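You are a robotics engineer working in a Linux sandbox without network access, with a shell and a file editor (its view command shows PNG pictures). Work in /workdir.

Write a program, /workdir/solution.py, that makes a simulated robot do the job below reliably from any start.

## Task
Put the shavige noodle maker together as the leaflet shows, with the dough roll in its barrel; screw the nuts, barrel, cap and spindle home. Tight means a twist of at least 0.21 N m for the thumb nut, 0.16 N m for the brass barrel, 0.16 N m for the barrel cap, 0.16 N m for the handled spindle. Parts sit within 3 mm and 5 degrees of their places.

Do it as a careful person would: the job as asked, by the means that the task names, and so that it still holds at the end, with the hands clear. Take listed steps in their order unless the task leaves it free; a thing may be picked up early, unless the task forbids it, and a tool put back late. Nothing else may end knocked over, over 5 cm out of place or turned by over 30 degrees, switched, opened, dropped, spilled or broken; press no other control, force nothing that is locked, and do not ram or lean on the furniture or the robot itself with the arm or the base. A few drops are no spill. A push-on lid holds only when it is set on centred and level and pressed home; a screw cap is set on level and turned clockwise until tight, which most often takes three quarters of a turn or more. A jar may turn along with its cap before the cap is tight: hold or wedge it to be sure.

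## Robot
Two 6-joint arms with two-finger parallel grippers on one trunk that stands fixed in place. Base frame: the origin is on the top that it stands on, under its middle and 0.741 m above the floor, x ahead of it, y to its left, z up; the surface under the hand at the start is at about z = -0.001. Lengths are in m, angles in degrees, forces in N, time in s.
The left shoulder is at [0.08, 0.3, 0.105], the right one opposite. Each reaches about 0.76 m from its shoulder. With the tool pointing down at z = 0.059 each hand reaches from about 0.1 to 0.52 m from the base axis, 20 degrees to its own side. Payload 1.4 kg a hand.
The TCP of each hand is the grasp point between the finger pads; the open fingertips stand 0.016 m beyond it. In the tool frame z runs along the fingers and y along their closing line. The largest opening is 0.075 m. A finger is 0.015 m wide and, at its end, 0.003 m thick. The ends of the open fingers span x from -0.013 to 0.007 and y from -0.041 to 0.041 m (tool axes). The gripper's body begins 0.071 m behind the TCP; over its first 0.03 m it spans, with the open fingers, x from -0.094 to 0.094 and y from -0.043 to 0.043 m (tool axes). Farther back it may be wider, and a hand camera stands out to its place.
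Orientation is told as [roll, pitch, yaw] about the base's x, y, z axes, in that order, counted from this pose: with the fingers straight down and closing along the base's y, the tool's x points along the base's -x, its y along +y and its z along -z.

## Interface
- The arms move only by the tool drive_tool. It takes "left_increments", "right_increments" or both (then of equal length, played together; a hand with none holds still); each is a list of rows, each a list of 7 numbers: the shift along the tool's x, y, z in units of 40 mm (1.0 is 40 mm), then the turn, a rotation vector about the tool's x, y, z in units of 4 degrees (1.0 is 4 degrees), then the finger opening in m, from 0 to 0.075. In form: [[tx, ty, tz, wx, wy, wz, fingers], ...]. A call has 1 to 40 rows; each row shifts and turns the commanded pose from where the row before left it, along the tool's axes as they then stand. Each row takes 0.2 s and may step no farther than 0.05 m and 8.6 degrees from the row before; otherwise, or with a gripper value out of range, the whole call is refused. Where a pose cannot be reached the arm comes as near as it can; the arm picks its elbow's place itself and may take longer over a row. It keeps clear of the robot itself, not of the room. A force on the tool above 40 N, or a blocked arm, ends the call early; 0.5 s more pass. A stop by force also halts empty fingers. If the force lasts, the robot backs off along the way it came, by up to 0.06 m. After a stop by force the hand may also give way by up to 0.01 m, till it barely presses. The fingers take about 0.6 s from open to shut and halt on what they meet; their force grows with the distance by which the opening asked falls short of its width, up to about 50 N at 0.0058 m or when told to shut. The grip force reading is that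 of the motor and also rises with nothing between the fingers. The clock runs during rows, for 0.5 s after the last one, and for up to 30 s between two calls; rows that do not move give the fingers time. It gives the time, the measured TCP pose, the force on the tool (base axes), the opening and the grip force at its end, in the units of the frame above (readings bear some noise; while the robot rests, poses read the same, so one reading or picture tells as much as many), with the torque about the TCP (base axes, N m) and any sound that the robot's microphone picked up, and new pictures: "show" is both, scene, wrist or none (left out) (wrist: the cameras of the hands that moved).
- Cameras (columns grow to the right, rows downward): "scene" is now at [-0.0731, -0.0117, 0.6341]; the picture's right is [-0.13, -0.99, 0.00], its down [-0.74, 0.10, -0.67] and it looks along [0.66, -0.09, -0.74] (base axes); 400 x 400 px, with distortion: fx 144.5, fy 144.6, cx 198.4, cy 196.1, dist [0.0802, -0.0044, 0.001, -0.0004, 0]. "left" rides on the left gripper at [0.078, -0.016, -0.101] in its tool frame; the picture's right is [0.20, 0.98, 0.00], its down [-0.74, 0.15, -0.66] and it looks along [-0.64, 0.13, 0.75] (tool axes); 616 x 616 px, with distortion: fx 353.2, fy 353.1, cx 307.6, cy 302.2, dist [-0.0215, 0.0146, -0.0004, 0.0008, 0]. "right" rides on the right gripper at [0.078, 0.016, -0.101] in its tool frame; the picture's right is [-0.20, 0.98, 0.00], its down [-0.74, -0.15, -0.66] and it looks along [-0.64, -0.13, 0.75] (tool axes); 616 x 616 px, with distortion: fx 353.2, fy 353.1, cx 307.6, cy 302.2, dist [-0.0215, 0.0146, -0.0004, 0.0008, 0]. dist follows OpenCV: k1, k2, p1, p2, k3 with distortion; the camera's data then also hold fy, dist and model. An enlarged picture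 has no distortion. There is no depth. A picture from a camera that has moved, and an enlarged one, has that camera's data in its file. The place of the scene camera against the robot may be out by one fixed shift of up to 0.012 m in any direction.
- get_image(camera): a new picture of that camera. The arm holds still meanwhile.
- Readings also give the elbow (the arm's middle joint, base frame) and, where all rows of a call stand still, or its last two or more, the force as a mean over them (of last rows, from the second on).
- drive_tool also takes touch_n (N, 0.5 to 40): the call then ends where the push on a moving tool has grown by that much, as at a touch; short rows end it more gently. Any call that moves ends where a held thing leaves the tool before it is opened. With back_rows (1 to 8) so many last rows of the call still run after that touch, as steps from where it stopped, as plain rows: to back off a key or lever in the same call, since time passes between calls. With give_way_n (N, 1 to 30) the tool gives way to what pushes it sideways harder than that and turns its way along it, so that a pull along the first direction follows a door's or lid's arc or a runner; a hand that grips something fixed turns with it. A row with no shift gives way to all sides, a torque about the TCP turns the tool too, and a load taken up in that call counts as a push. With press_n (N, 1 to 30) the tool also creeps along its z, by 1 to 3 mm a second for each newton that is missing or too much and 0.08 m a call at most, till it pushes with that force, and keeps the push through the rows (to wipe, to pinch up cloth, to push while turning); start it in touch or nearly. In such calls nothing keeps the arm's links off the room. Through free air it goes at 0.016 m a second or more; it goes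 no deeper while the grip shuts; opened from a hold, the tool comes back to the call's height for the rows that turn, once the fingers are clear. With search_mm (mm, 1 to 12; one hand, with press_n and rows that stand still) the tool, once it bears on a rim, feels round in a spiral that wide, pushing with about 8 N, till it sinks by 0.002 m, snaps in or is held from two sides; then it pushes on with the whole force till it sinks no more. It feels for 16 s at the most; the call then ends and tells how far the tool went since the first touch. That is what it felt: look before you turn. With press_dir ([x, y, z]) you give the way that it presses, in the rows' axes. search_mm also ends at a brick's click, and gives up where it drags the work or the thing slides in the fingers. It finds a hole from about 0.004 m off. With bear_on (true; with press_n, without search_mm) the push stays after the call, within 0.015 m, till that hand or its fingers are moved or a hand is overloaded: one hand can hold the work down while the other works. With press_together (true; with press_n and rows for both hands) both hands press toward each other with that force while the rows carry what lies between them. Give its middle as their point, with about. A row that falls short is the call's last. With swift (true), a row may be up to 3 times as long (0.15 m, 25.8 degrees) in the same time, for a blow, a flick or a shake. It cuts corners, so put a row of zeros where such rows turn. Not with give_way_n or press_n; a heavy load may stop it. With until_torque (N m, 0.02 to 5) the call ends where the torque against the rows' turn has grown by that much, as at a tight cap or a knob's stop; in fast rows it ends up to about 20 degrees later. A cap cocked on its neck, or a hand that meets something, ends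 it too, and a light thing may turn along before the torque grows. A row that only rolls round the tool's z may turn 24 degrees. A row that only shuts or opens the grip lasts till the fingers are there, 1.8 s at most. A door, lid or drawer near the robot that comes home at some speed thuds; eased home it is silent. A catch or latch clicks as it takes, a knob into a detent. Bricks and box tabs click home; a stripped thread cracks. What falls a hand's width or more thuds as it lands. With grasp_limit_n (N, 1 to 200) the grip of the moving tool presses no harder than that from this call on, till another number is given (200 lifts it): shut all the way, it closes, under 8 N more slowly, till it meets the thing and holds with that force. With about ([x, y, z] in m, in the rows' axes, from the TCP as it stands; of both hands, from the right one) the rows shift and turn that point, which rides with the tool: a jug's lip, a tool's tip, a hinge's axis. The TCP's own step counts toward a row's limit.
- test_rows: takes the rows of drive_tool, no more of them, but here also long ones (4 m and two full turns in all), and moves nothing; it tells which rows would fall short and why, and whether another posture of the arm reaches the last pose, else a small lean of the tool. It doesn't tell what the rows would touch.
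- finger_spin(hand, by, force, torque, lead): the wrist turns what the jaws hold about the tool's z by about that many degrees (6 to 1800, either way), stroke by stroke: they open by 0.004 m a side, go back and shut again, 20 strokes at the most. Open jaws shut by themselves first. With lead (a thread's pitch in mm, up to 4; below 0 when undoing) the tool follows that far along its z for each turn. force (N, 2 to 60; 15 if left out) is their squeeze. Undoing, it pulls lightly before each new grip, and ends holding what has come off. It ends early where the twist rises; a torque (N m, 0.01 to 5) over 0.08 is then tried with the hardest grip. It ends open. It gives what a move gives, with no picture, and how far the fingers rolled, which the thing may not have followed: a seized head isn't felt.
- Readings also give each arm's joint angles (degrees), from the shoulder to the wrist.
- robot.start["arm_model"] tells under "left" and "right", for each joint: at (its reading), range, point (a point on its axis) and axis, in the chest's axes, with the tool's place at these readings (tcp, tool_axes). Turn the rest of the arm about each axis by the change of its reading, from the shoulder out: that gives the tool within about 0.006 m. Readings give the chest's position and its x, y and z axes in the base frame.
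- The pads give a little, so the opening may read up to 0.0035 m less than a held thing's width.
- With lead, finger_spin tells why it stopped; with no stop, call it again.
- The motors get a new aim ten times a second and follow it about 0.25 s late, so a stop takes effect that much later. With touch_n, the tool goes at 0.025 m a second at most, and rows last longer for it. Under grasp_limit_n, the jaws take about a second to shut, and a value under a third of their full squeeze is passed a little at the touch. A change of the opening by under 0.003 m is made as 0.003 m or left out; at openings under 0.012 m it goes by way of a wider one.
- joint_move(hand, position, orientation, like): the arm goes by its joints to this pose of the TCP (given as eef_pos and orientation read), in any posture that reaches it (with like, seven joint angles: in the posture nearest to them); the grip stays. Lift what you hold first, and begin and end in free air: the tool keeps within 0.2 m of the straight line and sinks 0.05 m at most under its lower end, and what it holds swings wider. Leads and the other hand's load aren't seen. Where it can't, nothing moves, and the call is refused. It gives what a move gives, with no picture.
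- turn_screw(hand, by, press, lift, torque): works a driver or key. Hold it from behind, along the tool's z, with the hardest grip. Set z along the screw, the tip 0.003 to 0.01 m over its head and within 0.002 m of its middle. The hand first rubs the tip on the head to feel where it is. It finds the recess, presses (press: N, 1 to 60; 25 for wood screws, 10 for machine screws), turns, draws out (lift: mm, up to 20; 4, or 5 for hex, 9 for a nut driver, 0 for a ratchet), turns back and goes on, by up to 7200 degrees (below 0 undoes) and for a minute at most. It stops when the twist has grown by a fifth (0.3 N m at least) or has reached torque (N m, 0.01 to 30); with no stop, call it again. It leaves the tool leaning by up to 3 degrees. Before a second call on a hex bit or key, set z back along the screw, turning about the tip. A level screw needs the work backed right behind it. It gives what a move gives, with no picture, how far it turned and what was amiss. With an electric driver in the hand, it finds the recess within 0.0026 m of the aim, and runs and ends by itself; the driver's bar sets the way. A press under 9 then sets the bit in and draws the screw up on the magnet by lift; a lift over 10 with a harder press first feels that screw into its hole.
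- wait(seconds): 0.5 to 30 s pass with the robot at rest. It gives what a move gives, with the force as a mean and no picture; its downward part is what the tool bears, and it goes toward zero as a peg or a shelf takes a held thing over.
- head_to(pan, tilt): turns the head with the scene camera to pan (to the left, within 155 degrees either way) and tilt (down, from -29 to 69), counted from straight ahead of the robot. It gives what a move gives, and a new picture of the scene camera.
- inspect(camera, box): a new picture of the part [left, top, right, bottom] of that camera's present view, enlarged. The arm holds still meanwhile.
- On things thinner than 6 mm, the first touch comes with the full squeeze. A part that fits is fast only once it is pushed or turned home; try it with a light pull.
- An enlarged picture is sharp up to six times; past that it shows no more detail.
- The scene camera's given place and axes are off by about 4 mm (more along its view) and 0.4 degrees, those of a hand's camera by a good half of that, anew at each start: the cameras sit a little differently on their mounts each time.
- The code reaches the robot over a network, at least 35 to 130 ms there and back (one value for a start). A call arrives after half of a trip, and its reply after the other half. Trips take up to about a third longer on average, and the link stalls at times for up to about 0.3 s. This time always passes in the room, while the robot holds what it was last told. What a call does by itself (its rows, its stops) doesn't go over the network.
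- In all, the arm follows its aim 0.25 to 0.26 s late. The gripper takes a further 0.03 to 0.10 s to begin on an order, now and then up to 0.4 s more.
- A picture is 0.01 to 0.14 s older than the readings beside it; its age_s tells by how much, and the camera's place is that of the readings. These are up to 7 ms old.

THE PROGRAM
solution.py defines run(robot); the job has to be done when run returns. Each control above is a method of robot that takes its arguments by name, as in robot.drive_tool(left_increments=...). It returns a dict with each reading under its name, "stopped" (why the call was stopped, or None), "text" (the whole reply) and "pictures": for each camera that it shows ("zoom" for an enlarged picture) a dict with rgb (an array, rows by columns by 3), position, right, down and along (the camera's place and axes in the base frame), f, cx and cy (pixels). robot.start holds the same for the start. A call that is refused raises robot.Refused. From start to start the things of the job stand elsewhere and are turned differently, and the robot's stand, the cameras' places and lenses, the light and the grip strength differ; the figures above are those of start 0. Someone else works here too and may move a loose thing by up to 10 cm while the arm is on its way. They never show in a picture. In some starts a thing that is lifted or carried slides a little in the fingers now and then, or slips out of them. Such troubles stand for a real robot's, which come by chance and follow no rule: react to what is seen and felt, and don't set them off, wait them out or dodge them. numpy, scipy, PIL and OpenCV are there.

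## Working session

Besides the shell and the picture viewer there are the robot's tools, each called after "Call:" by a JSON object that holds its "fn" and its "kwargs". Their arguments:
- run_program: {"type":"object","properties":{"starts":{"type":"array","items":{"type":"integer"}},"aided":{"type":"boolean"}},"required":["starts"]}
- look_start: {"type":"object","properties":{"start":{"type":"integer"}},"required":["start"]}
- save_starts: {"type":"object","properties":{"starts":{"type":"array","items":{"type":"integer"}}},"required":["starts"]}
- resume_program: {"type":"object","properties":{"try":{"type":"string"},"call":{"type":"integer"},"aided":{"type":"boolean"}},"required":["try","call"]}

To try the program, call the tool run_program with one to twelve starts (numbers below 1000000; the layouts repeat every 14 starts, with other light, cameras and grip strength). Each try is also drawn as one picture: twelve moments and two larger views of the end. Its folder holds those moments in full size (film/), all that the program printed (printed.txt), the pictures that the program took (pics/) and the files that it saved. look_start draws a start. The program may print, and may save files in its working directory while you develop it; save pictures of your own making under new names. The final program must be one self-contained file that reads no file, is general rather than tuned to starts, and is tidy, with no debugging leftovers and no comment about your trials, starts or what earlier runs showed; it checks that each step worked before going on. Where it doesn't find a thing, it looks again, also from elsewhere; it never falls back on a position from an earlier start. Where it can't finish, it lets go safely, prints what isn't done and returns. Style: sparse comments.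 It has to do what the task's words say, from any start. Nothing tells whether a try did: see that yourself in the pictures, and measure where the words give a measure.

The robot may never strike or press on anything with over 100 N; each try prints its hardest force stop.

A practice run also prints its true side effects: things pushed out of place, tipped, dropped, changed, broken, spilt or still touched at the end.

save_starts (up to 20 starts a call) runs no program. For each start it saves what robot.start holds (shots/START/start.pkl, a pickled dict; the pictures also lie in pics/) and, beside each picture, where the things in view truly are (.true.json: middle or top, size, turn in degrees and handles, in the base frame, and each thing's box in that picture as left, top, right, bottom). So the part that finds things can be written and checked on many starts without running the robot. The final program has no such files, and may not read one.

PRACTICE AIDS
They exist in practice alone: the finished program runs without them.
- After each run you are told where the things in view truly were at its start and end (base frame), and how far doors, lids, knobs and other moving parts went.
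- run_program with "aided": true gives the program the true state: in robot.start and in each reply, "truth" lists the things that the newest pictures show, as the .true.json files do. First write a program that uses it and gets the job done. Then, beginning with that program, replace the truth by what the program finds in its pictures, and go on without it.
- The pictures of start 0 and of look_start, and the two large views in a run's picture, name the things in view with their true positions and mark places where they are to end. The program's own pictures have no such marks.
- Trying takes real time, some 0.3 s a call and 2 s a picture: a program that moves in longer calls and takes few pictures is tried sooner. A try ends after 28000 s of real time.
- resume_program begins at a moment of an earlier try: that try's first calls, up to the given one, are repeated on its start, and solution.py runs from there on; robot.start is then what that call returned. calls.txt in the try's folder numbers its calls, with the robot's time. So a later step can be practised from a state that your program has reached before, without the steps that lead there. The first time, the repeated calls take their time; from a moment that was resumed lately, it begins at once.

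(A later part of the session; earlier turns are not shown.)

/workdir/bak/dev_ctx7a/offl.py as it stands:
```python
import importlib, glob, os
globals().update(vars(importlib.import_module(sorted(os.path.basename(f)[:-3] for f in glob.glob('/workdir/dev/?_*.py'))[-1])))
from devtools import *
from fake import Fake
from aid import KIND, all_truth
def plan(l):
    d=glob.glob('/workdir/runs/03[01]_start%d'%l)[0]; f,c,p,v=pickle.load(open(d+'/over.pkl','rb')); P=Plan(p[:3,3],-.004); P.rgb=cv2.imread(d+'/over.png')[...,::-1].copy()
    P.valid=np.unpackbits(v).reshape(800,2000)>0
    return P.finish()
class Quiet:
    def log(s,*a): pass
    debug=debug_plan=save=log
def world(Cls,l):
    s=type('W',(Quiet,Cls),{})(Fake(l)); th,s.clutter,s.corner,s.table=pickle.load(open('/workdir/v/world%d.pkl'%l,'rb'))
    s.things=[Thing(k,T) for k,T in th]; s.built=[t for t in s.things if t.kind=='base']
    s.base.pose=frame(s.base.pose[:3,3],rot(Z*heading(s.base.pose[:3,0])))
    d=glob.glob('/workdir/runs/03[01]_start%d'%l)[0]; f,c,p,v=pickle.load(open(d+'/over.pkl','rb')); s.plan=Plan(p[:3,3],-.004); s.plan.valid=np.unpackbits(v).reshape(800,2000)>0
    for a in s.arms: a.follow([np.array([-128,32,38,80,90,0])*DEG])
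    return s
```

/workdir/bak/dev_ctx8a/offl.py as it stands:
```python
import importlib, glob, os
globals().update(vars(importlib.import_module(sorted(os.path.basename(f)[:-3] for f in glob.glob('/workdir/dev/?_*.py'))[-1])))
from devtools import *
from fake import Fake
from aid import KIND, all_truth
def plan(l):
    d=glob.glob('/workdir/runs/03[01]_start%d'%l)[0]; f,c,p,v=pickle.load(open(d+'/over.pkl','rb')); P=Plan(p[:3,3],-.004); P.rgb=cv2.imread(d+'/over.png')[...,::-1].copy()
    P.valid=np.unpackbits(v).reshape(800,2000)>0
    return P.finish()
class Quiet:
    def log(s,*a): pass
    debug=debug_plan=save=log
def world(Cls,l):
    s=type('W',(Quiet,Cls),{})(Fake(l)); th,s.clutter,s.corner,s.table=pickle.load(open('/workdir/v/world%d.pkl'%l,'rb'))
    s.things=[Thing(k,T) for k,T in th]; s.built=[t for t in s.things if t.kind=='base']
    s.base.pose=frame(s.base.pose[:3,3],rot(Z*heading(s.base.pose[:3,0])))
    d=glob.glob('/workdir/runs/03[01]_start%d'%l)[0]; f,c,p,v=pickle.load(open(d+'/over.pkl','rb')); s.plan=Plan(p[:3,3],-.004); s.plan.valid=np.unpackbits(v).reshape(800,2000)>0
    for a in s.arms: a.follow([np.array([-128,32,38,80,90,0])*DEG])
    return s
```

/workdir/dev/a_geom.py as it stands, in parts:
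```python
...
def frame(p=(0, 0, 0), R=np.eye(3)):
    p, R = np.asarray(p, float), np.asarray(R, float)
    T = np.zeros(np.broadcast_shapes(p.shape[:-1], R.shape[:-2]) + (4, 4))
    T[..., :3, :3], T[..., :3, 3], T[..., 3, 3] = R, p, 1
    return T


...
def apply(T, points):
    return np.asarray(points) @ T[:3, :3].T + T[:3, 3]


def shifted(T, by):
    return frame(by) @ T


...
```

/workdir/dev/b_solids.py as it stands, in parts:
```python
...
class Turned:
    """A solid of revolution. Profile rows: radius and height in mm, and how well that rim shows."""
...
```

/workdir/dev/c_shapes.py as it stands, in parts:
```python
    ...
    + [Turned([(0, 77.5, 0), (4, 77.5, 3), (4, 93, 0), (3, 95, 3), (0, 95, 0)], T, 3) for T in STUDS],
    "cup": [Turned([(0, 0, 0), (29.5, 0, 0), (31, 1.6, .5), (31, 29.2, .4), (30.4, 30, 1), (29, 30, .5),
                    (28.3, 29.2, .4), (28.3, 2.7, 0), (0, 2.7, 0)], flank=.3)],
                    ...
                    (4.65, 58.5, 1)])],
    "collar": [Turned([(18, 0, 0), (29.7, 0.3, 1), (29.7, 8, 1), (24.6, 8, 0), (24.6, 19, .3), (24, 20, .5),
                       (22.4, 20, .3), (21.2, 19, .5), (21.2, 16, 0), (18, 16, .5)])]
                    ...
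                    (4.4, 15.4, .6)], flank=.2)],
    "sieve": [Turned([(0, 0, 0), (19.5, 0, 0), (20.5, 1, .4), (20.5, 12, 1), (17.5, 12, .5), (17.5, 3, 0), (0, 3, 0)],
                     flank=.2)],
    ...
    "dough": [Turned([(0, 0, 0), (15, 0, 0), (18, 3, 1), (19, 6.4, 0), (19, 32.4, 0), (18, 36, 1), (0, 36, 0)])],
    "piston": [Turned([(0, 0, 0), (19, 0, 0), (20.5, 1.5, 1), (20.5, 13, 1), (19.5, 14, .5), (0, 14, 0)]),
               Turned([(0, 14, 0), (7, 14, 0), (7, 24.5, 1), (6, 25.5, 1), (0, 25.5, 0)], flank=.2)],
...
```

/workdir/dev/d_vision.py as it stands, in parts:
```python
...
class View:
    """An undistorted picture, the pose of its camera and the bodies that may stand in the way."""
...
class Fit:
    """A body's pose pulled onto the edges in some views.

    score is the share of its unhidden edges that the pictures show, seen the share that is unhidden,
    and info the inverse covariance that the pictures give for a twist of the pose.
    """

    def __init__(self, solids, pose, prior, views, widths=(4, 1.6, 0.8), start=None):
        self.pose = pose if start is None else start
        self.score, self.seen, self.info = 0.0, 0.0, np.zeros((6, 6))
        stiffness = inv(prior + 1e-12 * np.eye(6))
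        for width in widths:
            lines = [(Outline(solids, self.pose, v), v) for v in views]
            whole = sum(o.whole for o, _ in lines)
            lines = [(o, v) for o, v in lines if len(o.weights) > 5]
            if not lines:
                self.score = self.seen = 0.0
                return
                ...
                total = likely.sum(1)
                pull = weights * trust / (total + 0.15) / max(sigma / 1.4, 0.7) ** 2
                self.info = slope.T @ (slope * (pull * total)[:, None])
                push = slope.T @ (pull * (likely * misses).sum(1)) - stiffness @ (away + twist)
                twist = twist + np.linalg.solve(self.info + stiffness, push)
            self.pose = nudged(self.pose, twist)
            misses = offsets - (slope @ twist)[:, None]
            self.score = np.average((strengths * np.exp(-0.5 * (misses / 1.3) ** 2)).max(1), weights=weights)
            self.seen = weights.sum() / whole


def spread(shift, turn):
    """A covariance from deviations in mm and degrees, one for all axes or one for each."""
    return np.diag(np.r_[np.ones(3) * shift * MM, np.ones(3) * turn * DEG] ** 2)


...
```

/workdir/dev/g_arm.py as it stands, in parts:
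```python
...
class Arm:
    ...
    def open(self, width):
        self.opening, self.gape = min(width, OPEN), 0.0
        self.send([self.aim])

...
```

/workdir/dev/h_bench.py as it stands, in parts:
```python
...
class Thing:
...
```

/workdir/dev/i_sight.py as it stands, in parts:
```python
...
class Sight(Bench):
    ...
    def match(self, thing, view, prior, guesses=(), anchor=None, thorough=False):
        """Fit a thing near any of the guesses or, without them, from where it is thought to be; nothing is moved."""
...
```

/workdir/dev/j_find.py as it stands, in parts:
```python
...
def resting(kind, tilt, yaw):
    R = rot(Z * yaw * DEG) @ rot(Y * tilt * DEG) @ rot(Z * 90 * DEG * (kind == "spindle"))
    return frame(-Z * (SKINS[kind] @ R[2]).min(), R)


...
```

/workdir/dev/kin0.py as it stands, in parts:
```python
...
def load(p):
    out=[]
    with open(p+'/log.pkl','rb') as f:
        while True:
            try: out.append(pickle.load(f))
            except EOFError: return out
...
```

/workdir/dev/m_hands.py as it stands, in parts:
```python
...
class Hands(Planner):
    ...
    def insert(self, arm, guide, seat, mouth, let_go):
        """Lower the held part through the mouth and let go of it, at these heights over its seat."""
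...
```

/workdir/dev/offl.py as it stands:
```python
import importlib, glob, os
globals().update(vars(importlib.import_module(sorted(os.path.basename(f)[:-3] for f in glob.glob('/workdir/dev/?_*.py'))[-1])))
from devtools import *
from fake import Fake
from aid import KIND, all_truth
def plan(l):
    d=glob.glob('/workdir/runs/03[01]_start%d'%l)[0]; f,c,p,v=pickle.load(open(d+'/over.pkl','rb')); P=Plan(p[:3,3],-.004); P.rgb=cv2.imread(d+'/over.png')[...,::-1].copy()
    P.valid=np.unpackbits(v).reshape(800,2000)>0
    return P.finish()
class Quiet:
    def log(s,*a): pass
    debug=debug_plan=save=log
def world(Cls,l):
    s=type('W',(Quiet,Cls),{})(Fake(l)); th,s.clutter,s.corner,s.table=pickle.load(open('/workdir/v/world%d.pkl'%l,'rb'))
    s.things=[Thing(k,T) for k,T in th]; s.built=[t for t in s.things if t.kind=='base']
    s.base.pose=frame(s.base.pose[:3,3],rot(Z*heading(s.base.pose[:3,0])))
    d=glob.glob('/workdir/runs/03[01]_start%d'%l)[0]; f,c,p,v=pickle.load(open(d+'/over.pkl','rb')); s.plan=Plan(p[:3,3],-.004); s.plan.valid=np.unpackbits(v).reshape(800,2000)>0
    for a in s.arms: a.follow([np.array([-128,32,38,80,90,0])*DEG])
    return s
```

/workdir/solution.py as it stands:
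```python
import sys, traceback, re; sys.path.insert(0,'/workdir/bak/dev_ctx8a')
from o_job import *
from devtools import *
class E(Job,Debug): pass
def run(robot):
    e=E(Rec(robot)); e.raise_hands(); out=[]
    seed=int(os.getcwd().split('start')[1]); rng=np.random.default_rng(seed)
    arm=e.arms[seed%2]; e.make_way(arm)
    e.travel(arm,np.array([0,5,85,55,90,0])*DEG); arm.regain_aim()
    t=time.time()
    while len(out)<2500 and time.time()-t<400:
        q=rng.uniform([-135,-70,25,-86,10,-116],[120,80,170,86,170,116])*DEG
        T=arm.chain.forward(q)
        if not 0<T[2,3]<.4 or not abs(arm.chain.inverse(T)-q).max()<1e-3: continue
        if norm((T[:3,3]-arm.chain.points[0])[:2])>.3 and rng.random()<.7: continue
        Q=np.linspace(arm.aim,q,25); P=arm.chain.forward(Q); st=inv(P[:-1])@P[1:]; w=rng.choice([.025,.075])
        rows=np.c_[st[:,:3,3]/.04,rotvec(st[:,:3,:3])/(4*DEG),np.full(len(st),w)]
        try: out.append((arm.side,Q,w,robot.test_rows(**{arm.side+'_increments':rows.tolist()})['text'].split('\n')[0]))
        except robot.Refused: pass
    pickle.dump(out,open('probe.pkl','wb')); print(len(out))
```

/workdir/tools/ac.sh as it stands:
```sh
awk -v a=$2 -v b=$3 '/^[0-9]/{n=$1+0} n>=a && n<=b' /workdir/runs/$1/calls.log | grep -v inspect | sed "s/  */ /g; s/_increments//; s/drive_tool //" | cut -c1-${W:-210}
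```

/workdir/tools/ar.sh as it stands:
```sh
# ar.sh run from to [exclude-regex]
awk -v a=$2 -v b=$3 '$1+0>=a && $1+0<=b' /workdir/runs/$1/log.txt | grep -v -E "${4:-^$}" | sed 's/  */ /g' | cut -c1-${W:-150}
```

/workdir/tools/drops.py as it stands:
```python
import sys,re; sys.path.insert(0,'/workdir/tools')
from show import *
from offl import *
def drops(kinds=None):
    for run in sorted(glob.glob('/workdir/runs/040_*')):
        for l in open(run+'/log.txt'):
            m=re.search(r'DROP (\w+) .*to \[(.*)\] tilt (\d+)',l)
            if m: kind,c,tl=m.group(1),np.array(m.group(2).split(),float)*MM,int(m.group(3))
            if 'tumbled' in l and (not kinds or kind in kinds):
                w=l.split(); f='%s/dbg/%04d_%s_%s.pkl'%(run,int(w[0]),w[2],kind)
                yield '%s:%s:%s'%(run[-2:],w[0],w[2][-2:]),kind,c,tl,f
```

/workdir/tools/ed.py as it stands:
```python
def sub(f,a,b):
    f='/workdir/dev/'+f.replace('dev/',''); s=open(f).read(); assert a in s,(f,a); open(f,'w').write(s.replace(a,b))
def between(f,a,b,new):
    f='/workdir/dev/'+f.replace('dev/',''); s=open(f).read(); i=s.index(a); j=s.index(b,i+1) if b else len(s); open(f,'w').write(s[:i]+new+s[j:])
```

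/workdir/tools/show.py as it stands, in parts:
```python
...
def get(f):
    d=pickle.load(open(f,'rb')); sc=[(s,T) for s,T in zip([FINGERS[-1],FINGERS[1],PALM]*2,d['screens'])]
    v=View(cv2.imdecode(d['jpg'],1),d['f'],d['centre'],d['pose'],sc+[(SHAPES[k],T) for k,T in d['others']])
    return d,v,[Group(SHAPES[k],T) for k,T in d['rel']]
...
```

View /workdir/v/a.png

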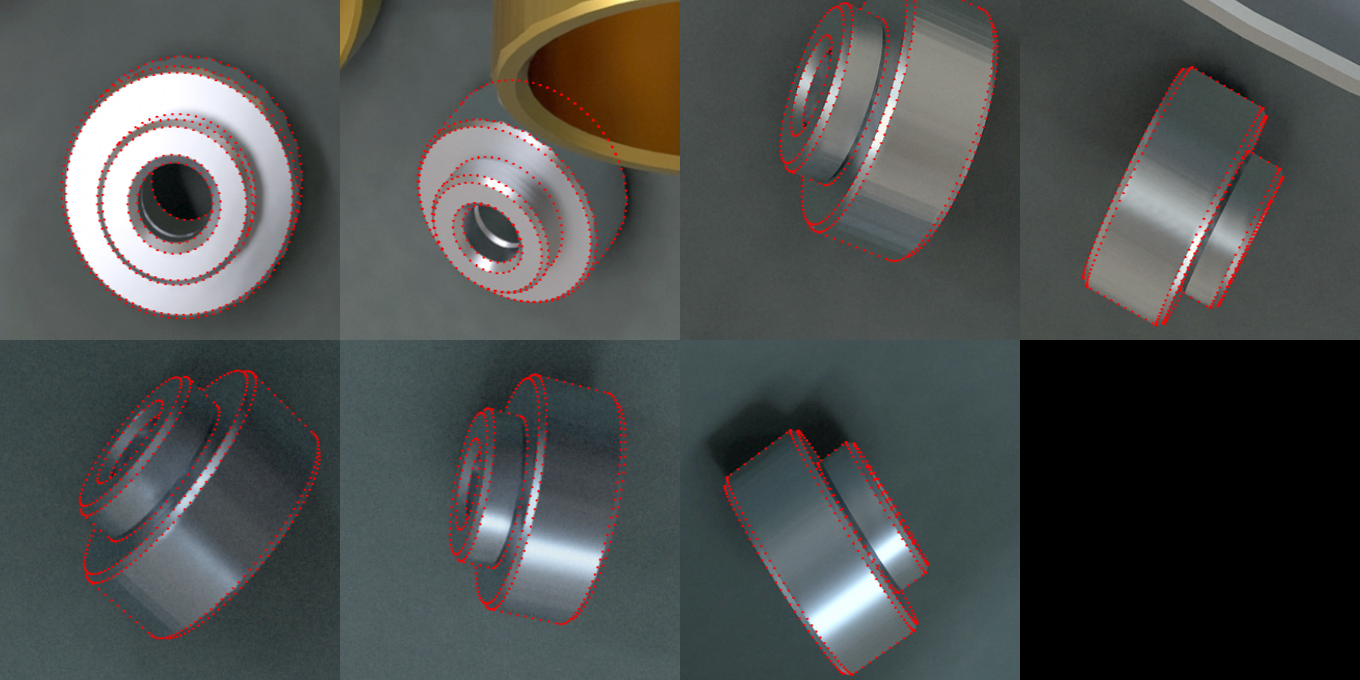

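```bash
cd /workdir && python - <<'EOF'
import sys; sys.path.insert(0,'tools')
from ed import *
between('c_shapes.py','    "nut":','    "sieve"','''    "nut": [Turned([(4.4, 1, .3), (5.4, 0, .5), (8.3, 0, .5), (9, 0.7, .2), (9, 5, 0), (13.3, 5, .6), (13.85, 5.7, .3),
                    (13.85, 15.2, .2), (13.27, 16, 1), (4.85, 16, .6), (4.4, 15.4, .6)], flank=.2)],
''')
between('c_shapes.py','    "leg":','    "collar"','''    "leg": [Turned([(4.65, 1.5, 1), (6.15, 0, .5), (11.4, 0, .3), (12, 0.6, 1), (12, 59.3, .5), (11.4, 60, .5),
                    (6.15, 60, .5), (4.65, 58.5, 1)])],
''')
sub('c_shapes.py','(0, 0, 0), (19, 0, 0), (20.5, 1.5, 1)','(0, 0, 0), (19, 0, .3), (20.5, 1.5, 1)')
sub('c_shapes.py','(19.5, 0, 0), (20.5, 1, .4)','(19.5, 0, .3), (20.5, 1, .4)')
sub('c_shapes.py','(29.5, 0, 0), (31, 1.6, .5)','(29.5, 0, .3), (31, 1.6, .5)')
sub('d_vision.py','self.score, self.seen, self.info = 0.0, 0.0, np.zeros((6, 6))','self.score, self.seen, self.length, self.info = 0.0, 0.0, 0.0, np.zeros((6, 6))')
sub('d_vision.py','            self.seen = weights.sum() / whole','            self.length, self.seen = weights.sum(), weights.sum() / whole')
sub('d_vision.py','''seen the share that is unhidden,
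    and info''','''seen the share that is unhidden, length
    their summed weight, and info''')
EOF
cat > tools/ident.py <<'EOF'
from drops import *
rng=np.random.default_rng(0)
class S(Quiet,Sight): pass
s=S.__new__(S); res={}
for name,kind,c,tl,f in drops(sys.argv[1:]):
    d,v,_=get(f); t0=time.time()
    k=.5; v=View(cv2.resize(v.rgb,None,fx=k,fy=k,interpolation=cv2.INTER_AREA),v.f*k,(v.centre+.5)*k-.5,v.pose,v.screens[:3])
    p=c+rng.normal(0,.005,3)*(1,1,0); th=Thing(kind,frame(p)); s.things=[th]; out=[]
    tb=pickle.load(open(f.split('/dbg')[0]+'/state_0.pkl','rb'))['table'] if name[:2] not in res else res[name[:2]]; res[name[:2]]=tb
    for tilt_ in (0,)+TILTS[kind]:
        G=[resting(kind,tilt_,y) for y in range(0,360 if tilt_%180 else PERIODS.get(kind,1),10)]
        G=[shifted(g,(p-apply(g,th.middle))*(1,1,0)+Z*tb) for g in G]
        fit=s.match(th,v,spread((8,8,3),(2,2,5*(len(G)>1))),G,thorough=True)
        out.append(((fit.score-.3)*fit.length**.5,fit.score,tilt_,norm(apply(fit.pose,th.middle)-c)/MM))
    out.sort(reverse=True); ok=abs(out[0][2]-tl)<25 and out[0][3]<(22 if kind=='collar' else 8)
    print(name,kind,tl,'' if ok else 'WRONG',' '.join('%d:%.1f/%.2f'%(o[2],o[0],o[1]) for o in out[:2]),'%.0fs'%(time.time()-t0),end='; ',flush=True)
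EOF
cd tools; export OMP_NUM_THREADS=1; python ident.py nut cup sieve piston dough > /tmp/a.txt 2>&1 & python ident.py leg barrel cap spindle collar > /tmp/b.txt 2>&1; wait; cat /tmp/a.txt /tmp/b.txt
```

```text
11:123:10 nut 180  180:6.0/0.85 0:5.3/0.81 2s; 11:125:45 nut 180  180:4.2/0.72 0:3.8/0.70 2s; 11:158:10 sieve 0  0:6.7/0.91 180:2.8/0.65 1s; 11:160:45 sieve 0  0:6.6/0.91 90:5.0/0.76 1s; 11:228:10 dough 90  90:4.0/0.72 0:1.0/0.43 1s; 11:230:45 dough 90  90:5.9/0.88 0:1.8/0.51 1s; 11:253:10 nut 0  0:5.5/0.84 47:4.7/0.76 2s; 11:255:45 nut 0  0:6.3/0.91 90:3.9/0.67 2s; 11:331:10 piston 0  0:6.8/0.83 142:5.3/0.81 2s; 11:333:45 piston 0  0:7.1/0.86 180:5.7/0.83 1s; 11:386:10 cup 0  0:7.0/0.84 180:4.6/0.86 1s; 11:388:45 cup 0  0:4.9/0.69 90:4.3/0.64 1s; 12:160:10 dough 90 WRONG 90:2.7/0.53 0:1.1/0.45 1s; 12:162:45 dough 90 WRONG 90:3.3/0.60 0:3.1/0.65 1s; 12:210:10 sieve 0 WRONG 0:6.6/0.87 180:3.2/0.66 1s; 12:212:45 sieve 0 WRONG 0:4.6/0.74 90:3.6/0.65 1s; 12:231:10 piston 90 WRONG 90:5.0/0.72 142:1.0/0.40 2s; 12:233:45 piston 90 WRONG 90:6.5/0.84 142:0.6/0.35 2s; 12:314:10 nut 0 WRONG 0:5.3/0.83 47:4.6/0.76 2s; 12:316:45 nut 0 WRONG 0:6.0/0.90 90:4.4/0.73 2s; 12:372:10 nut 0 WRONG 0:5.4/0.83 47:4.7/0.76 2s; 12:374:45 nut 0 WRONG 0:5.6/0.87 90:4.3/0.74 2s; 13:103:10 cup 0  0:6.7/0.86 180:4.6/0.88 1s; 13:105:45 cup 0  0:6.2/0.77 90:5.4/0.71 1s; 13:156:10 piston 0  0:7.2/0.85 180:5.1/0.79 2s; 13:158:45 piston 0  0:7.1/0.88 180:5.5/0.83 2s; 13:323:10 sieve 0  0:7.3/0.90 180:2.9/0.63 1s; 13:325:45 sieve 0  0:7.3/0.94 180:4.8/0.79 1s; 13:363:10 nut 90  90:4.1/0.67 47:1.1/0.40 2s; 13:365:45 nut 90  90:4.5/0.73 47:0.6/0.36 2s; 13:380:10 nut 156  180:5.9/0.83 47:4.7/0.75 2s; 13:382:45 nut 156  180:5.4/0.83 47:4.1/0.72 2s; 13:431:10 dough 0  0:4.7/0.88 90:0.1/0.31 1s; 13:433:45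 dough 0  0:6.8/0.98 90:2.8/0.58 1s; 14:130:10 nut 90  90:2.8/0.55 47:0.2/0.32 2s; 14:132:45 nut 90  90:3.1/0.60 47:0.4/0.34 2s; 14:150:10 sieve 0  0:6.9/0.94 180:4.7/0.82 1s; 14:158:45 sieve 0  0:7.3/0.93 180:5.0/0.84 1s; 14:178:10 piston 0  0:7.0/0.84 180:5.7/0.82 2s; 14:180:45 piston 0  0:6.5/0.82 180:4.9/0.76 2s; 14:362:10 cup 0  0:6.8/0.85 180:4.6/0.88 1s; 14:364:45 cup 0  0:5.6/0.74 90:5.0/0.69 1s; 16:119:10 nut 0  0:5.4/0.83 47:4.8/0.77 2s; 16:121:45 nut 0  0:2.6/0.56 90:2.0/0.51 2s; 16:208:10 piston 0  0:7.3/0.85 142:5.6/0.85 2s; 16:210:45 piston 0  0:7.1/0.84 180:5.8/0.82 2s; 16:240:10 cup 0  0:7.0/0.86 180:4.8/0.88 1s; 16:242:45 cup 0  0:6.5/0.80 90:5.4/0.71 1s; 16:256:10 sieve 0  0:7.4/0.91 180:4.1/0.69 1s; 16:260:45 sieve 0  0:6.9/0.93 90:5.2/0.78 1s; 16:330:10 dough 0  0:5.3/0.90 90:0.5/0.34 1s; 16:332:45 dough 0  0:6.7/0.97 90:2.8/0.58 1s; 16:357:10 nut 90  90:4.8/0.78 47:1.2/0.42 2s; 16:359:45 nut 90  90:3.6/0.65 47:3.3/0.62 2s; 19:102:10 cup 0  0:7.3/0.83 180:5.2/0.87 2s; 19:104:45 cup 0  0:5.4/0.73 90:4.9/0.69 1s; 19:123:10 sieve 0  0:6.6/0.91 180:3.2/0.69 1s; 19:125:45 sieve 0  0:6.0/0.87 180:4.2/0.77 1s; 19:227:10 dough 90  90:4.3/0.72 0:1.0/0.42 1s; 19:229:45 dough 90  90:6.2/0.91 0:2.1/0.53 1s; 19:265:10 nut 90 WRONG 90:3.8/0.66 47:-0.0/0.30 2s; 19:267:45 nut 90  90:2.2/0.52 47:1.8/0.49 2s; 19:316:10 piston 90 WRONG 180:5.6/0.85 90:5.1/0.73 2s; 19:318:45 piston 90  90:5.7/0.75 180:2.1/0.50 1s; 19:334:10 nut 0  0:5.3/0.81 47:4.9/0.80 2s; 19:336:45 nut 0  0:5.5/0.86 90:3.9/0.70 2s; 19:377:10 nut 0  0:5.4/0.82 47:4.8/0.78 2s; 19:379:45 nut 0  0:5.9/0.90 90:4.1/0.72 2s; 11:104:10 cap 135  136:6.2/0.77 180:2.5/0.51 2s; 11:106:45 cap 135  136:7.1/0.80 90:2.5/0.48 2s; 11:142:10 leg 90  90:5.1/0.85 0:0.6/0.37 1s; 11:144:45 leg 90  90:5.3/0.90 0:4.5/0.82 1s;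 11:210:10 barrel 0  0:6.3/0.83 180:4.8/0.75 1s; 11:212:45 barrel 0  0:7.4/0.86 180:3.9/0.66 1s; 11:310:10 leg 90  90:5.3/0.91 0:-0.7/0.21 1s; 11:312:45 leg 90  90:5.7/0.89 0:-0.5/0.24 1s; 11:353:10 spindle 90  90:4.5/0.76 180:4.3/0.75 1s; 11:355:45 spindle 90 WRONG 90:4.5/0.74 180:2.7/0.57 1s; 11:404:10 collar 0  0:8.1/0.85 180:6.1/0.80 1s; 11:406:45 collar 0  0:7.8/0.81 180:5.6/0.71 1s; 12:100:10 leg 90 WRONG 90:5.2/0.91 0:-0.2/0.28 1s; 12:102:45 leg 90 WRONG 90:5.2/0.91 0:1.0/0.41 1s; 12:124:10 barrel 95 WRONG 94:6.1/0.77 0:0.7/0.37 1s; 12:126:45 barrel 95 WRONG 94:6.3/0.84 180:0.7/0.35 1s; 12:140:10 leg 90 WRONG 90:5.9/0.89 0:-0.5/0.25 1s; 12:142:45 leg 90 WRONG 90:5.7/0.91 0:-1.0/0.20 1s; 12:251:10 leg 90 WRONG 90:5.3/0.90 0:0.1/0.31 1s; 12:253:45 leg 90 WRONG 90:4.8/0.80 0:0.1/0.31 1s; 12:266:10 collar 0 WRONG 0:8.6/0.85 180:6.7/0.80 1s; 12:268:45 collar 0 WRONG 0:7.1/0.79 180:5.3/0.71 1s; 12:335:10 spindle 0 WRONG 0:4.6/0.89 180:2.2/0.53 1s; 12:337:45 spindle 0 WRONG 0:3.9/0.85 180:0.5/0.35 1s; 12:354:10 cap 138 WRONG 136:6.7/0.85 0:2.9/0.51 2s; 12:356:45 cap 138 WRONG 136:7.5/0.85 90:1.4/0.42 2s; 13:123:10 barrel 94  94:5.4/0.79 0:1.4/0.42 1s; 13:125:45 barrel 94  94:8.0/0.86 180:2.6/0.54 1s; 13:214:10 collar 0  0:8.3/0.84 180:6.4/0.78 1s; 13:216:45 collar 0  0:7.5/0.82 180:5.5/0.74 1s; 13:229:10 leg 90  90:5.4/0.83 0:0.1/0.31 1s; 13:231:45 leg 90  90:5.1/0.89 0:0.0/0.30 1s; 13:246:10 leg 90  90:5.2/0.80 0:-0.6/0.24 1s; 13:248:45 leg 90  90:5.4/0.86 0:-0.2/0.28 1s; 13:266:10 leg 90  90:5.6/0.87 0:-0.1/0.29 1s; 13:268:45 leg 90  90:5.1/0.85 0:-1.1/0.18 1s; 13:345:10 spindle 90  90:3.7/0.71 0:2.7/0.64 1s; 13:347:45 spindle 90  90:3.0/0.59 180:1.8/0.48 1s; 14:112:10 leg 90  90:5.2/0.90 0:2.8/0.68 1s; 14:114:45 leg 90  90:5.0/0.89 0:0.2/0.32 1s; 14:233:10 spindle 90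 WRONG 90:4.1/0.76 180:0.8/0.39 1s; 14:235:45 spindle 90  90:3.6/0.70 180:1.8/0.48 1s; 14:264:10 leg 90  90:5.4/0.86 0:-0.5/0.24 1s; 14:266:45 leg 90  90:5.4/0.86 0:-1.1/0.19 1s; 14:283:10 leg 90  90:5.3/0.88 0:-0.7/0.22 1s; 14:285:45 leg 90  90:5.0/0.81 0:-0.8/0.21 1s; 14:345:10 collar 0  0:8.0/0.82 180:6.5/0.80 1s; 14:347:45 collar 0  0:7.9/0.80 180:5.6/0.70 1s; 16:98:10 leg 90  90:4.8/0.85 0:0.1/0.31 1s; 16:100:45 leg 90  90:5.3/0.88 0:-0.5/0.24 1s; 16:138:10 leg 90  90:4.8/0.85 0:-0.0/0.30 1s; 16:140:45 leg 90  90:5.0/0.89 0:-0.8/0.21 1s; 16:160:10 collar 0  0:8.5/0.86 180:6.8/0.81 1s; 16:162:45 collar 0  0:8.3/0.83 180:6.0/0.73 1s; 16:223:10 leg 90  90:5.3/0.88 0:-0.5/0.24 1s; 16:225:45 leg 90  90:5.7/0.91 0:1.1/0.41 1s; 16:313:10 spindle 90 WRONG 180:4.3/0.75 90:4.1/0.76 1s; 16:315:45 spindle 90 WRONG 90:3.6/0.71 180:2.5/0.56 1s; 16:375:10 cap 136  136:6.5/0.80 0:3.3/0.51 2s; 16:377:45 cap 136  136:6.9/0.80 90:0.5/0.33 2s; 19:142:10 leg 90  90:5.2/0.90 0:-0.4/0.25 1s; 19:144:45 leg 90  90:5.9/0.90 0:-0.4/0.25 1s; 19:163:10 leg 90  90:5.2/0.90 0:-0.5/0.24 1s; 19:165:45 leg 90  90:5.8/0.89 0:-0.6/0.23 1s; 19:244:10 collar 0  0:8.0/0.85 180:6.2/0.80 1s; 19:246:45 collar 0  0:7.8/0.80 180:5.4/0.69 1s; 19:357:10 barrel 87  94:6.4/0.77 0:1.1/0.39 1s; 19:359:45 barrel 87  94:2.3/0.49 180:0.3/0.32 1s; 
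```

```bash
cd /workdir
sh tools/ar.sh 038_start7 690 723 "target|held|arrived" | cut -c1-70; sh tools/ac.sh 038_start7 688 723 | grep lag | sed 's/\] \[[^]]*\] q/] q/' | cut -c1-120
```

```text
696 1213s align [ 7.79 2.67 2.8 1. -5.89 -0. ]
698 1214s align [-5.19 1.16 2.24 0.14 4.54 0. ]
700 1215s align [ 7.17 2.42 2.86 0.69 -5.27 0. ]
702 1216s align [-4.81 2.03 1.5 0.16 4.66 0. ]
704 1217s align [ 3.11 1.63 2.35 -0.01 -0.51 0. ]
706 1218s align [ 4.77 -0.08 1.05 0.82 -4.46 0. ]
708 1219s align [ 0.88 1.74 0.36 1. -0.59 -0. ]
710 1220s align [-5.71 -1.22 2.19 -0.71 4.72 0.01]
712 1220s align [ 6.11 1.14 -1.31 0.49 -4.82 0. ]
714 1221s align [ 0.95 1.66 0.17 0.34 -0.16 -0. ]
716 1222s align [-5.78 -1.95 -1.11 -1.15 4.71 -0. ]
718 1223s align [ 6.71 2.31 -0.9 1.29 -4.94 0. ]
720 1224s align [-4.99 0.5 -1.74 -0.91 5.18 -0. ]
722 1225s align [ 7.23 2.56 -1.27 0.86 -4.81 0. ]
723 1226s TROUBLE the spindle will not line up
 lag [ 0.11 -0.06 0.48 -1.21 0.61 -0.13] q [ 58. -12. 115. 25. 132. 26.] F [ 1.1 -0.7 0.9]
 lag [-0.07 -0.9 -0.62 -1.47 0.88 0.37] q [ 58. -12. 115. 25. 132. 26.] F [2. 4.7 0.5]
 lag [-0.31 0.41 -0.92 -0.25 -0.12 0.68] q [ 57. -10. 111. 32. 130. 30.] F [-2.2 -3.3 -4. ]
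 lag [ 0.06 -0.84 -0.68 -1.21 0.85 0.21] q [ 57. -10. 111. 31. 130. 30.] F [ 0.6 1.1 -2.2]
 lag [ 0.01 -0.55 0.35 -1.44 0.63 -0.17] q [ 57. -11. 113. 29. 130. 30.] F [1.3 2.2 0.6]
 lag [ 0.19 -1.06 0.51 -1.88 0.43 -0.44] q [ 57. -13. 120. 18. 130. 23.] F [1.3 5.2 1.1]
 lag [-0.15 0.47 -1.26 0.36 -0.16 0.52] q [ 57. -11. 114. 28. 130. 29.] F [-1.6 -4.1 -4.1]
 lag [ 0.07 -1. 0.39 -1.74 0.46 -0.45] q [ 57. -14. 120. 19. 130. 23.] F [2.4 3. 1.5]
 lag [ 0.04 0.4 -1.17 0.07 0.08 0.49] q [ 57. -11. 114. 29. 130. 30.] F [-1. -4. -4.3]
 lag [ 0.06 0.22 -0.24 -1.73 0.6 -0.44] q [ 57. -10. 114. 28. 130. 29.] F [-2.6 -3.6 -3.3]
 lag [-0.01 -1.16 0.57 -2.19 0.41 -0.72] q [ 57. -13. 119. 19. 130. 24.] F [1.8 3.9 1.6]
 lag [-0.02 0.16 -0.55 -1.98 0.1 0.01] q [ 57. -13. 119. 19. 130. 25.] F [-1.5 -2.3 -2.5]
 lag [-0.08 0.25 -1.17 0.33 -0.06 0.64] q [ 57. -11. 113. 28. 130. 29.] F [-1.3 -4.3 -4.4]
 lag [ 0.15 -1.08 0.48 -2.11 0.57 -0.92] q [ 57. -14. 120. 19. 130. 24.] F [ 0.4 1.5 -0.3]
 lag [ 0.07 0.18 -0.25 -2.03 0.21 -0.22] q [ 57. -13. 119. 18. 129. 24.] F [-0.7 -1.5 -1.4]
 lag [-0.08 0.09 -0.89 -0.13 -0.07 0.57] q [ 57. -11. 114. 28. 130. 29.] F [-1.8 -3.6 -4.3]
 lag [ 0.07 -0.9 0.34 -1.9 0.47 -0.62] q [ 57. -14. 120. 17. 129. 23.] F [ 1.2 -0.8 -1.4]
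 lag [-0.06 0.47 -1.17 0.03 -0. 0.51] q [ 57. -12. 114. 28. 130. 29.] F [-0.4 -2.6 -5.5]
 lag [ 0.15 -0.71 -0.04 -1.48 0.47 -0.51] q [ 57. -14. 121. 17. 129. 23.] F [ 1.4 3.3 -1.1]
```

```bash
cd /workdir && cp tools/sol_dev.py solution.py && cat solution.py && wc -l dev/?_*.py && cat dev/a_geom.py dev/e_chain.py dev/f_body.py
```

```text
import sys, traceback; sys.path.insert(0,'/workdir/dev')
import o_job
from o_job import *
from devtools import *
class E(Job,Debug): pass
watch(Arm)
def run(robot):
    t=time.time(); o_job.Job=E; r=Rec(robot)
    try: o_job.run(r)
    except Exception as x:
        open('log.txt','a').write(traceback.format_exc()); print('CRASH',repr(x)[:150])
    for l in open('log.txt'):
        if 'TROUBLE' in l: print(l.strip()[:110])
    87 dev/a_geom.py
   141 dev/b_solids.py
    41 dev/c_shapes.py
   176 dev/d_vision.py
    72 dev/e_chain.py
    70 dev/f_body.py
   155 dev/g_arm.py
   177 dev/h_bench.py
   116 dev/i_sight.py
   126 dev/j_find.py
   125 dev/k_survey.py
   131 dev/l_plan.py
   197 dev/m_hands.py
   187 dev/n_screw.py
   186 dev/o_job.py
  1987 total
import copy

import cv2
import numpy as np
from scipy import ndimage
from scipy.optimize import least_squares, linear_sum_assignment
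from scipy.spatial import ConvexHull
from scipy.spatial.transform import Rotation

MM = 0.001
DEG = np.pi / 180
TWIST = np.array([MM, MM, MM, DEG, DEG, DEG])
X, Y, Z = np.eye(3)
DOWN = np.diag([-1.0, 1.0, -1.0])
norm = np.linalg.norm


class Trouble(Exception):
    """A step did not work out."""


class Blocked(Trouble):
    """A move was not begun, for want of a way."""


def unit(v):
    return v / np.maximum(norm(v, axis=-1, keepdims=True), 1e-12)


def rot(vector):
    return Rotation.from_rotvec(np.reshape(vector, (-1, 3))).as_matrix().reshape(np.shape(vector) + (3,))


def rotvec(matrix):
    return Rotation.from_matrix(matrix).as_rotvec()


def frame(p=(0, 0, 0), R=np.eye(3)):
    p, R = np.asarray(p, float), np.asarray(R, float)
    T = np.zeros(np.broadcast_shapes(p.shape[:-1], R.shape[:-2]) + (4, 4))
    T[..., :3, :3], T[..., :3, 3], T[..., 3, 3] = R, p, 1
    return T


def inv(T):
    return np.linalg.inv(T)


def apply(T, points):
    return np.asarray(points) @ T[:3, :3].T + T[:3, 3]


def shifted(T, by):
    return frame(by) @ T


def nudged(T, twist):
    """T shifted and turned about its own origin, both along the outer axes."""
    return frame(T[:3, 3] + twist[:3], rot(twist[3:]) @ T[:3, :3])


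def gap(T, U):
    """The twist that takes T to U."""
    return np.r_[U[:3, 3] - T[:3, 3], rotvec(U[:3, :3] @ T[:3, :3].T)]


def turned(T, point, vector):
    return frame(point, rot(vector)) @ frame(-np.asarray(point)) @ T


def swing(a, b):
    """The shortest rotation vector from direction a to direction b."""
    axis = np.cross(a, b)
    return unit(axis) * np.arctan2(norm(axis), np.dot(a, b))


def heading(v):
    return np.arctan2(v[1], v[0])


def wrap(angle, period=2 * np.pi):
    return (angle + period / 2) % period - period / 2


def grip_axes(yaw, lean):
    """Tool axes with a level closing line and the fingers leaning towards the heading yaw."""
    return rot(np.multiply.outer(yaw, Z)) @ rot(np.multiply.outer(-lean, Y)) @ DOWN
from d_vision import *


class Chain:
    """Kinematics of one arm: a yaw joint, three parallel pitch joints, a side tilt and a roll."""

    NEUTRAL = np.array([0, 0, 90, 0, 90, 0]) * DEG
    USED = [0, 1, 3, 4, 5, 6]
    FLEX = np.array([0, 1.7, 1.0, 4.6, 13, 0]) * DEG

    def __init__(self, model, chest):
        self.stand = np.eye(4)
        self.points = np.array(model["point"])[self.USED] + chest
        self.axes = unit(np.array(model["axis"])[self.USED])
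        self.limits = np.array(model["range"])[self.USED] * DEG
        self.zero = np.array(model["at"])[self.USED] * DEG
        self.home = frame(np.add(model["tcp"], chest), rot(rotvec(np.array(model["tool_axes"]).T)))
        links = self.links(self.NEUTRAL)
        self.points = np.array([apply(L, p) for L, p in zip(links, self.points)])
        self.axes = np.round([L[:3, :3] @ a for L, a in zip(links, self.axes)])
        self.home = links[-1] @ self.home
        self.zero = self.NEUTRAL
        self.wrist = np.array([self.points[4, 0], self.points[0, 1], self.points[5, 2]])

    def links(self, q):
        T, links = self.stand, []
        for j, (point, axis) in enumerate(zip(self.points, self.axes)):
            R = rot(np.multiply.outer(q[..., j] - self.zero[j], axis))
            T = T @ frame(point - R @ point, R)
            links.append(T)
        return np.stack(links, -3)

    def forward(self, q):
        return self.links(q)[..., -1, :, :] @ self.home

    def inverse(self, T):
        """Joint angles for tool poses, elbow up; nan where out of reach."""
        G = inv(self.stand) @ T @ inv(self.home)
        R = G[..., :3, :3]
        w = R @ self.wrist + G[..., :3, 3] - self.points[0]
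        yaw = np.arctan2(w[..., 1], w[..., 0])
        R = rot(np.multiply.outer(-yaw, Z)) @ R
        pitch = np.arctan2(-R[..., 2, 0], R[..., 0, 0])
        side = np.arcsin(np.clip(R[..., 1, 0], -1, 1))
        roll = np.arctan2(-R[..., 1, 2], R[..., 1, 1])
        foot, upper, fore, hand = np.diff(np.vstack([self.points[:4], self.wrist]) @ [1, 0, -1j])
        span = np.hypot(w[..., 0], w[..., 1]) - 1j * w[..., 2] - foot - hand * np.exp(1j * pitch)
        cos = (abs(span) ** 2 - abs(upper) ** 2 - abs(fore) ** 2) / (2 * abs(upper * fore))
        elbow = np.arccos(np.clip(cos, -1, 1)) - np.angle(fore / upper)
        shoulder = np.angle(span / (upper + fore * np.exp(1j * elbow)))
        q = np.stack([yaw, shoulder, elbow, wrap(pitch - shoulder - elbow), side, roll], -1)
        return np.where((abs(cos) < 1)[..., None], q * self.axes.sum(1) + self.zero, np.nan)

    def raised(self, q, height):
        """The posture with the tool that much higher, by shoulder and elbow alone."""
        goal, steps = self.forward(q)[:3, 3] + height * Z, np.eye(6)[1:3]
        for _ in range(4):
            here, *there = self.forward(np.vstack([q, q + 1e-6 * steps]))[:, :3, 3]
            effect = (there - here) / 1e-6
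            q = q + np.linalg.solve(effect @ effect.T + 1e-3 * np.eye(2), effect @ (goal - here)) @ steps
        return q

    def droop(self, q):
        """How far the hand's weight bends each joint beyond its reading."""
        links = self.links(q)[..., :3, :]
        points = np.einsum("...jab,jb->...ja", links[..., :3], self.points) + links[..., 3]
        axes = np.einsum("...jab,jb->...ja", links[..., :3], self.axes)
        return self.FLEX * (np.cross(Z, points[..., 5:, :] - points) * axes).sum(-1)

    def margin(self, q):
        """How far the nearest joint is from the end of its range."""
        return np.nan_to_num(np.minimum(q - self.limits[:, 0], self.limits[:, 1] - q), nan=-1.0).min(-1)
from e_chain import *


def finger(side):
    tip = [(5.8, 0, 16), (5.8, 2.5, 16), (-4.7, 0, 16), (-4.7, 2.5, 16)]
    knee = [(5.9, 0, -10.7), (5.9, 7.5, -10.7), (-17.6, 0, 1.2), (-17.6, 6, 1.2)]
    root = [(12, 5.7, -52), (6.1, 24.6, -52), (-77, 5.7, -52), (-77, 19.7, -52)]
    pieces = [(tip + knee, [(0, 1), (0, 2), (1, 5), (2, 6)]), (knee + root, [(2, 6)]),
              (box((-91, 12), (5, 33), (-68, -52)), [])]
    return [Block(np.multiply(corners, (1, side, 1)), lines=lines) for corners, lines in pieces]


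def beads(a, b, radius, count):
    return np.c_[np.linspace(a, b, count), np.full(count, radius)]


def dots(solids, steps):
    return np.vstack([np.insert(s.skin(step * MM), 3, step * MM / 6, 1) for s, step in zip(solids, steps)])


OPEN = 0.075
TIP = 0.012 * Z
FINGERS = {side: finger(side) for side in (-1, 1)}
PALM = [Block(box((-91, 9), (-46, 46), (-80, -60))), Block(box((-100, -12), (-32, 32), (-190, -80)))]
FINGER_DOTS = {side: dots(FINGERS[side], (6, 11, 16)) for side in FINGERS}
PALM_DOTS = dots(PALM[:1], (16,))
POLE = np.vstack([beads((0, 0, 0.02), (0, 0, 0.08), 0.062, 3), beads((0, 0, 0.1), (-0.02, 0, 0.6), 0.04, 14)])


def gripper(tool, width):
    return [(FINGERS[side], tool @ frame(Y * side * width / 2)) for side in FINGERS] + [(PALM, tool)]


def carried(poses, balls):
    """Balls (x, y, z, radius) as they lie for each of the poses."""
    centres = balls[:, :3] @ np.swapaxes(poses[..., :3, :3], -1, -2) + poses[..., None, :3, 3]
    return np.concatenate([centres, np.broadcast_to(balls[:, 3:], centres.shape[:-1] + (1,))], -1)


def apart(a, b):
    """The least distance between two sets of balls."""
    p, q = a[..., :3], np.swapaxes(b[..., :3], -1, -2)
    squares = (p ** 2).sum(-1, keepdims=True) + (q ** 2).sum(-2, keepdims=True) - 2 * p @ q
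    return (np.sqrt(np.maximum(squares, 0)) - a[..., 3:] - b[..., None, :, 3]).min((-1, -2))


class Hull:
    """The room that one arm takes up, as balls."""

    def __init__(self, chain, camera):
        self.chain = chain
        foot, shoulder, elbow, wrist, side, roll = chain.points
        self.links = [np.vstack([beads(foot * (1, 1, 0.2), foot, 0.042, 3), beads(shoulder, shoulder, 0.052, 1)]),
                      beads(shoulder, elbow, 0.04, 9),
                      np.vstack([beads(elbow, elbow + 0.06 * Z, 0.046, 3), beads(elbow + 0.06 * Z, wrist, 0.036, 9)]),
                      beads(wrist + 0.03 * X, side + 0.03 * Z, 0.043, 3),
                      beads(chain.wrist, roll + 0.03 * X, 0.036, 3)]
        self.lens = np.vstack([beads(camera + (0.01, 0, -0.011), camera, 0.021, 1),
                               beads(camera, (-0.02, 0, -0.115), 0.009, 7),
                               beads((-0.086, 0, -0.09), (-0.086, 0, -0.105), 0.022, 2)])

    def hand(self, width):
        fingers = [FINGER_DOTS[side] + (0, side * width / 2, 0, 0) for side in FINGERS]
        return np.vstack(fingers + [PALM_DOTS, self.lens])

    def balls(self, q, hand):
        """The balls of each link and, last, those of the hand."""
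        links = self.chain.links(q)
        poses = [links[..., k, :, :] for k in range(5)] + [links[..., 5, :, :] @ self.chain.home]
        return [carried(pose, balls) for pose, balls in zip(poses, self.links + [hand])]
```

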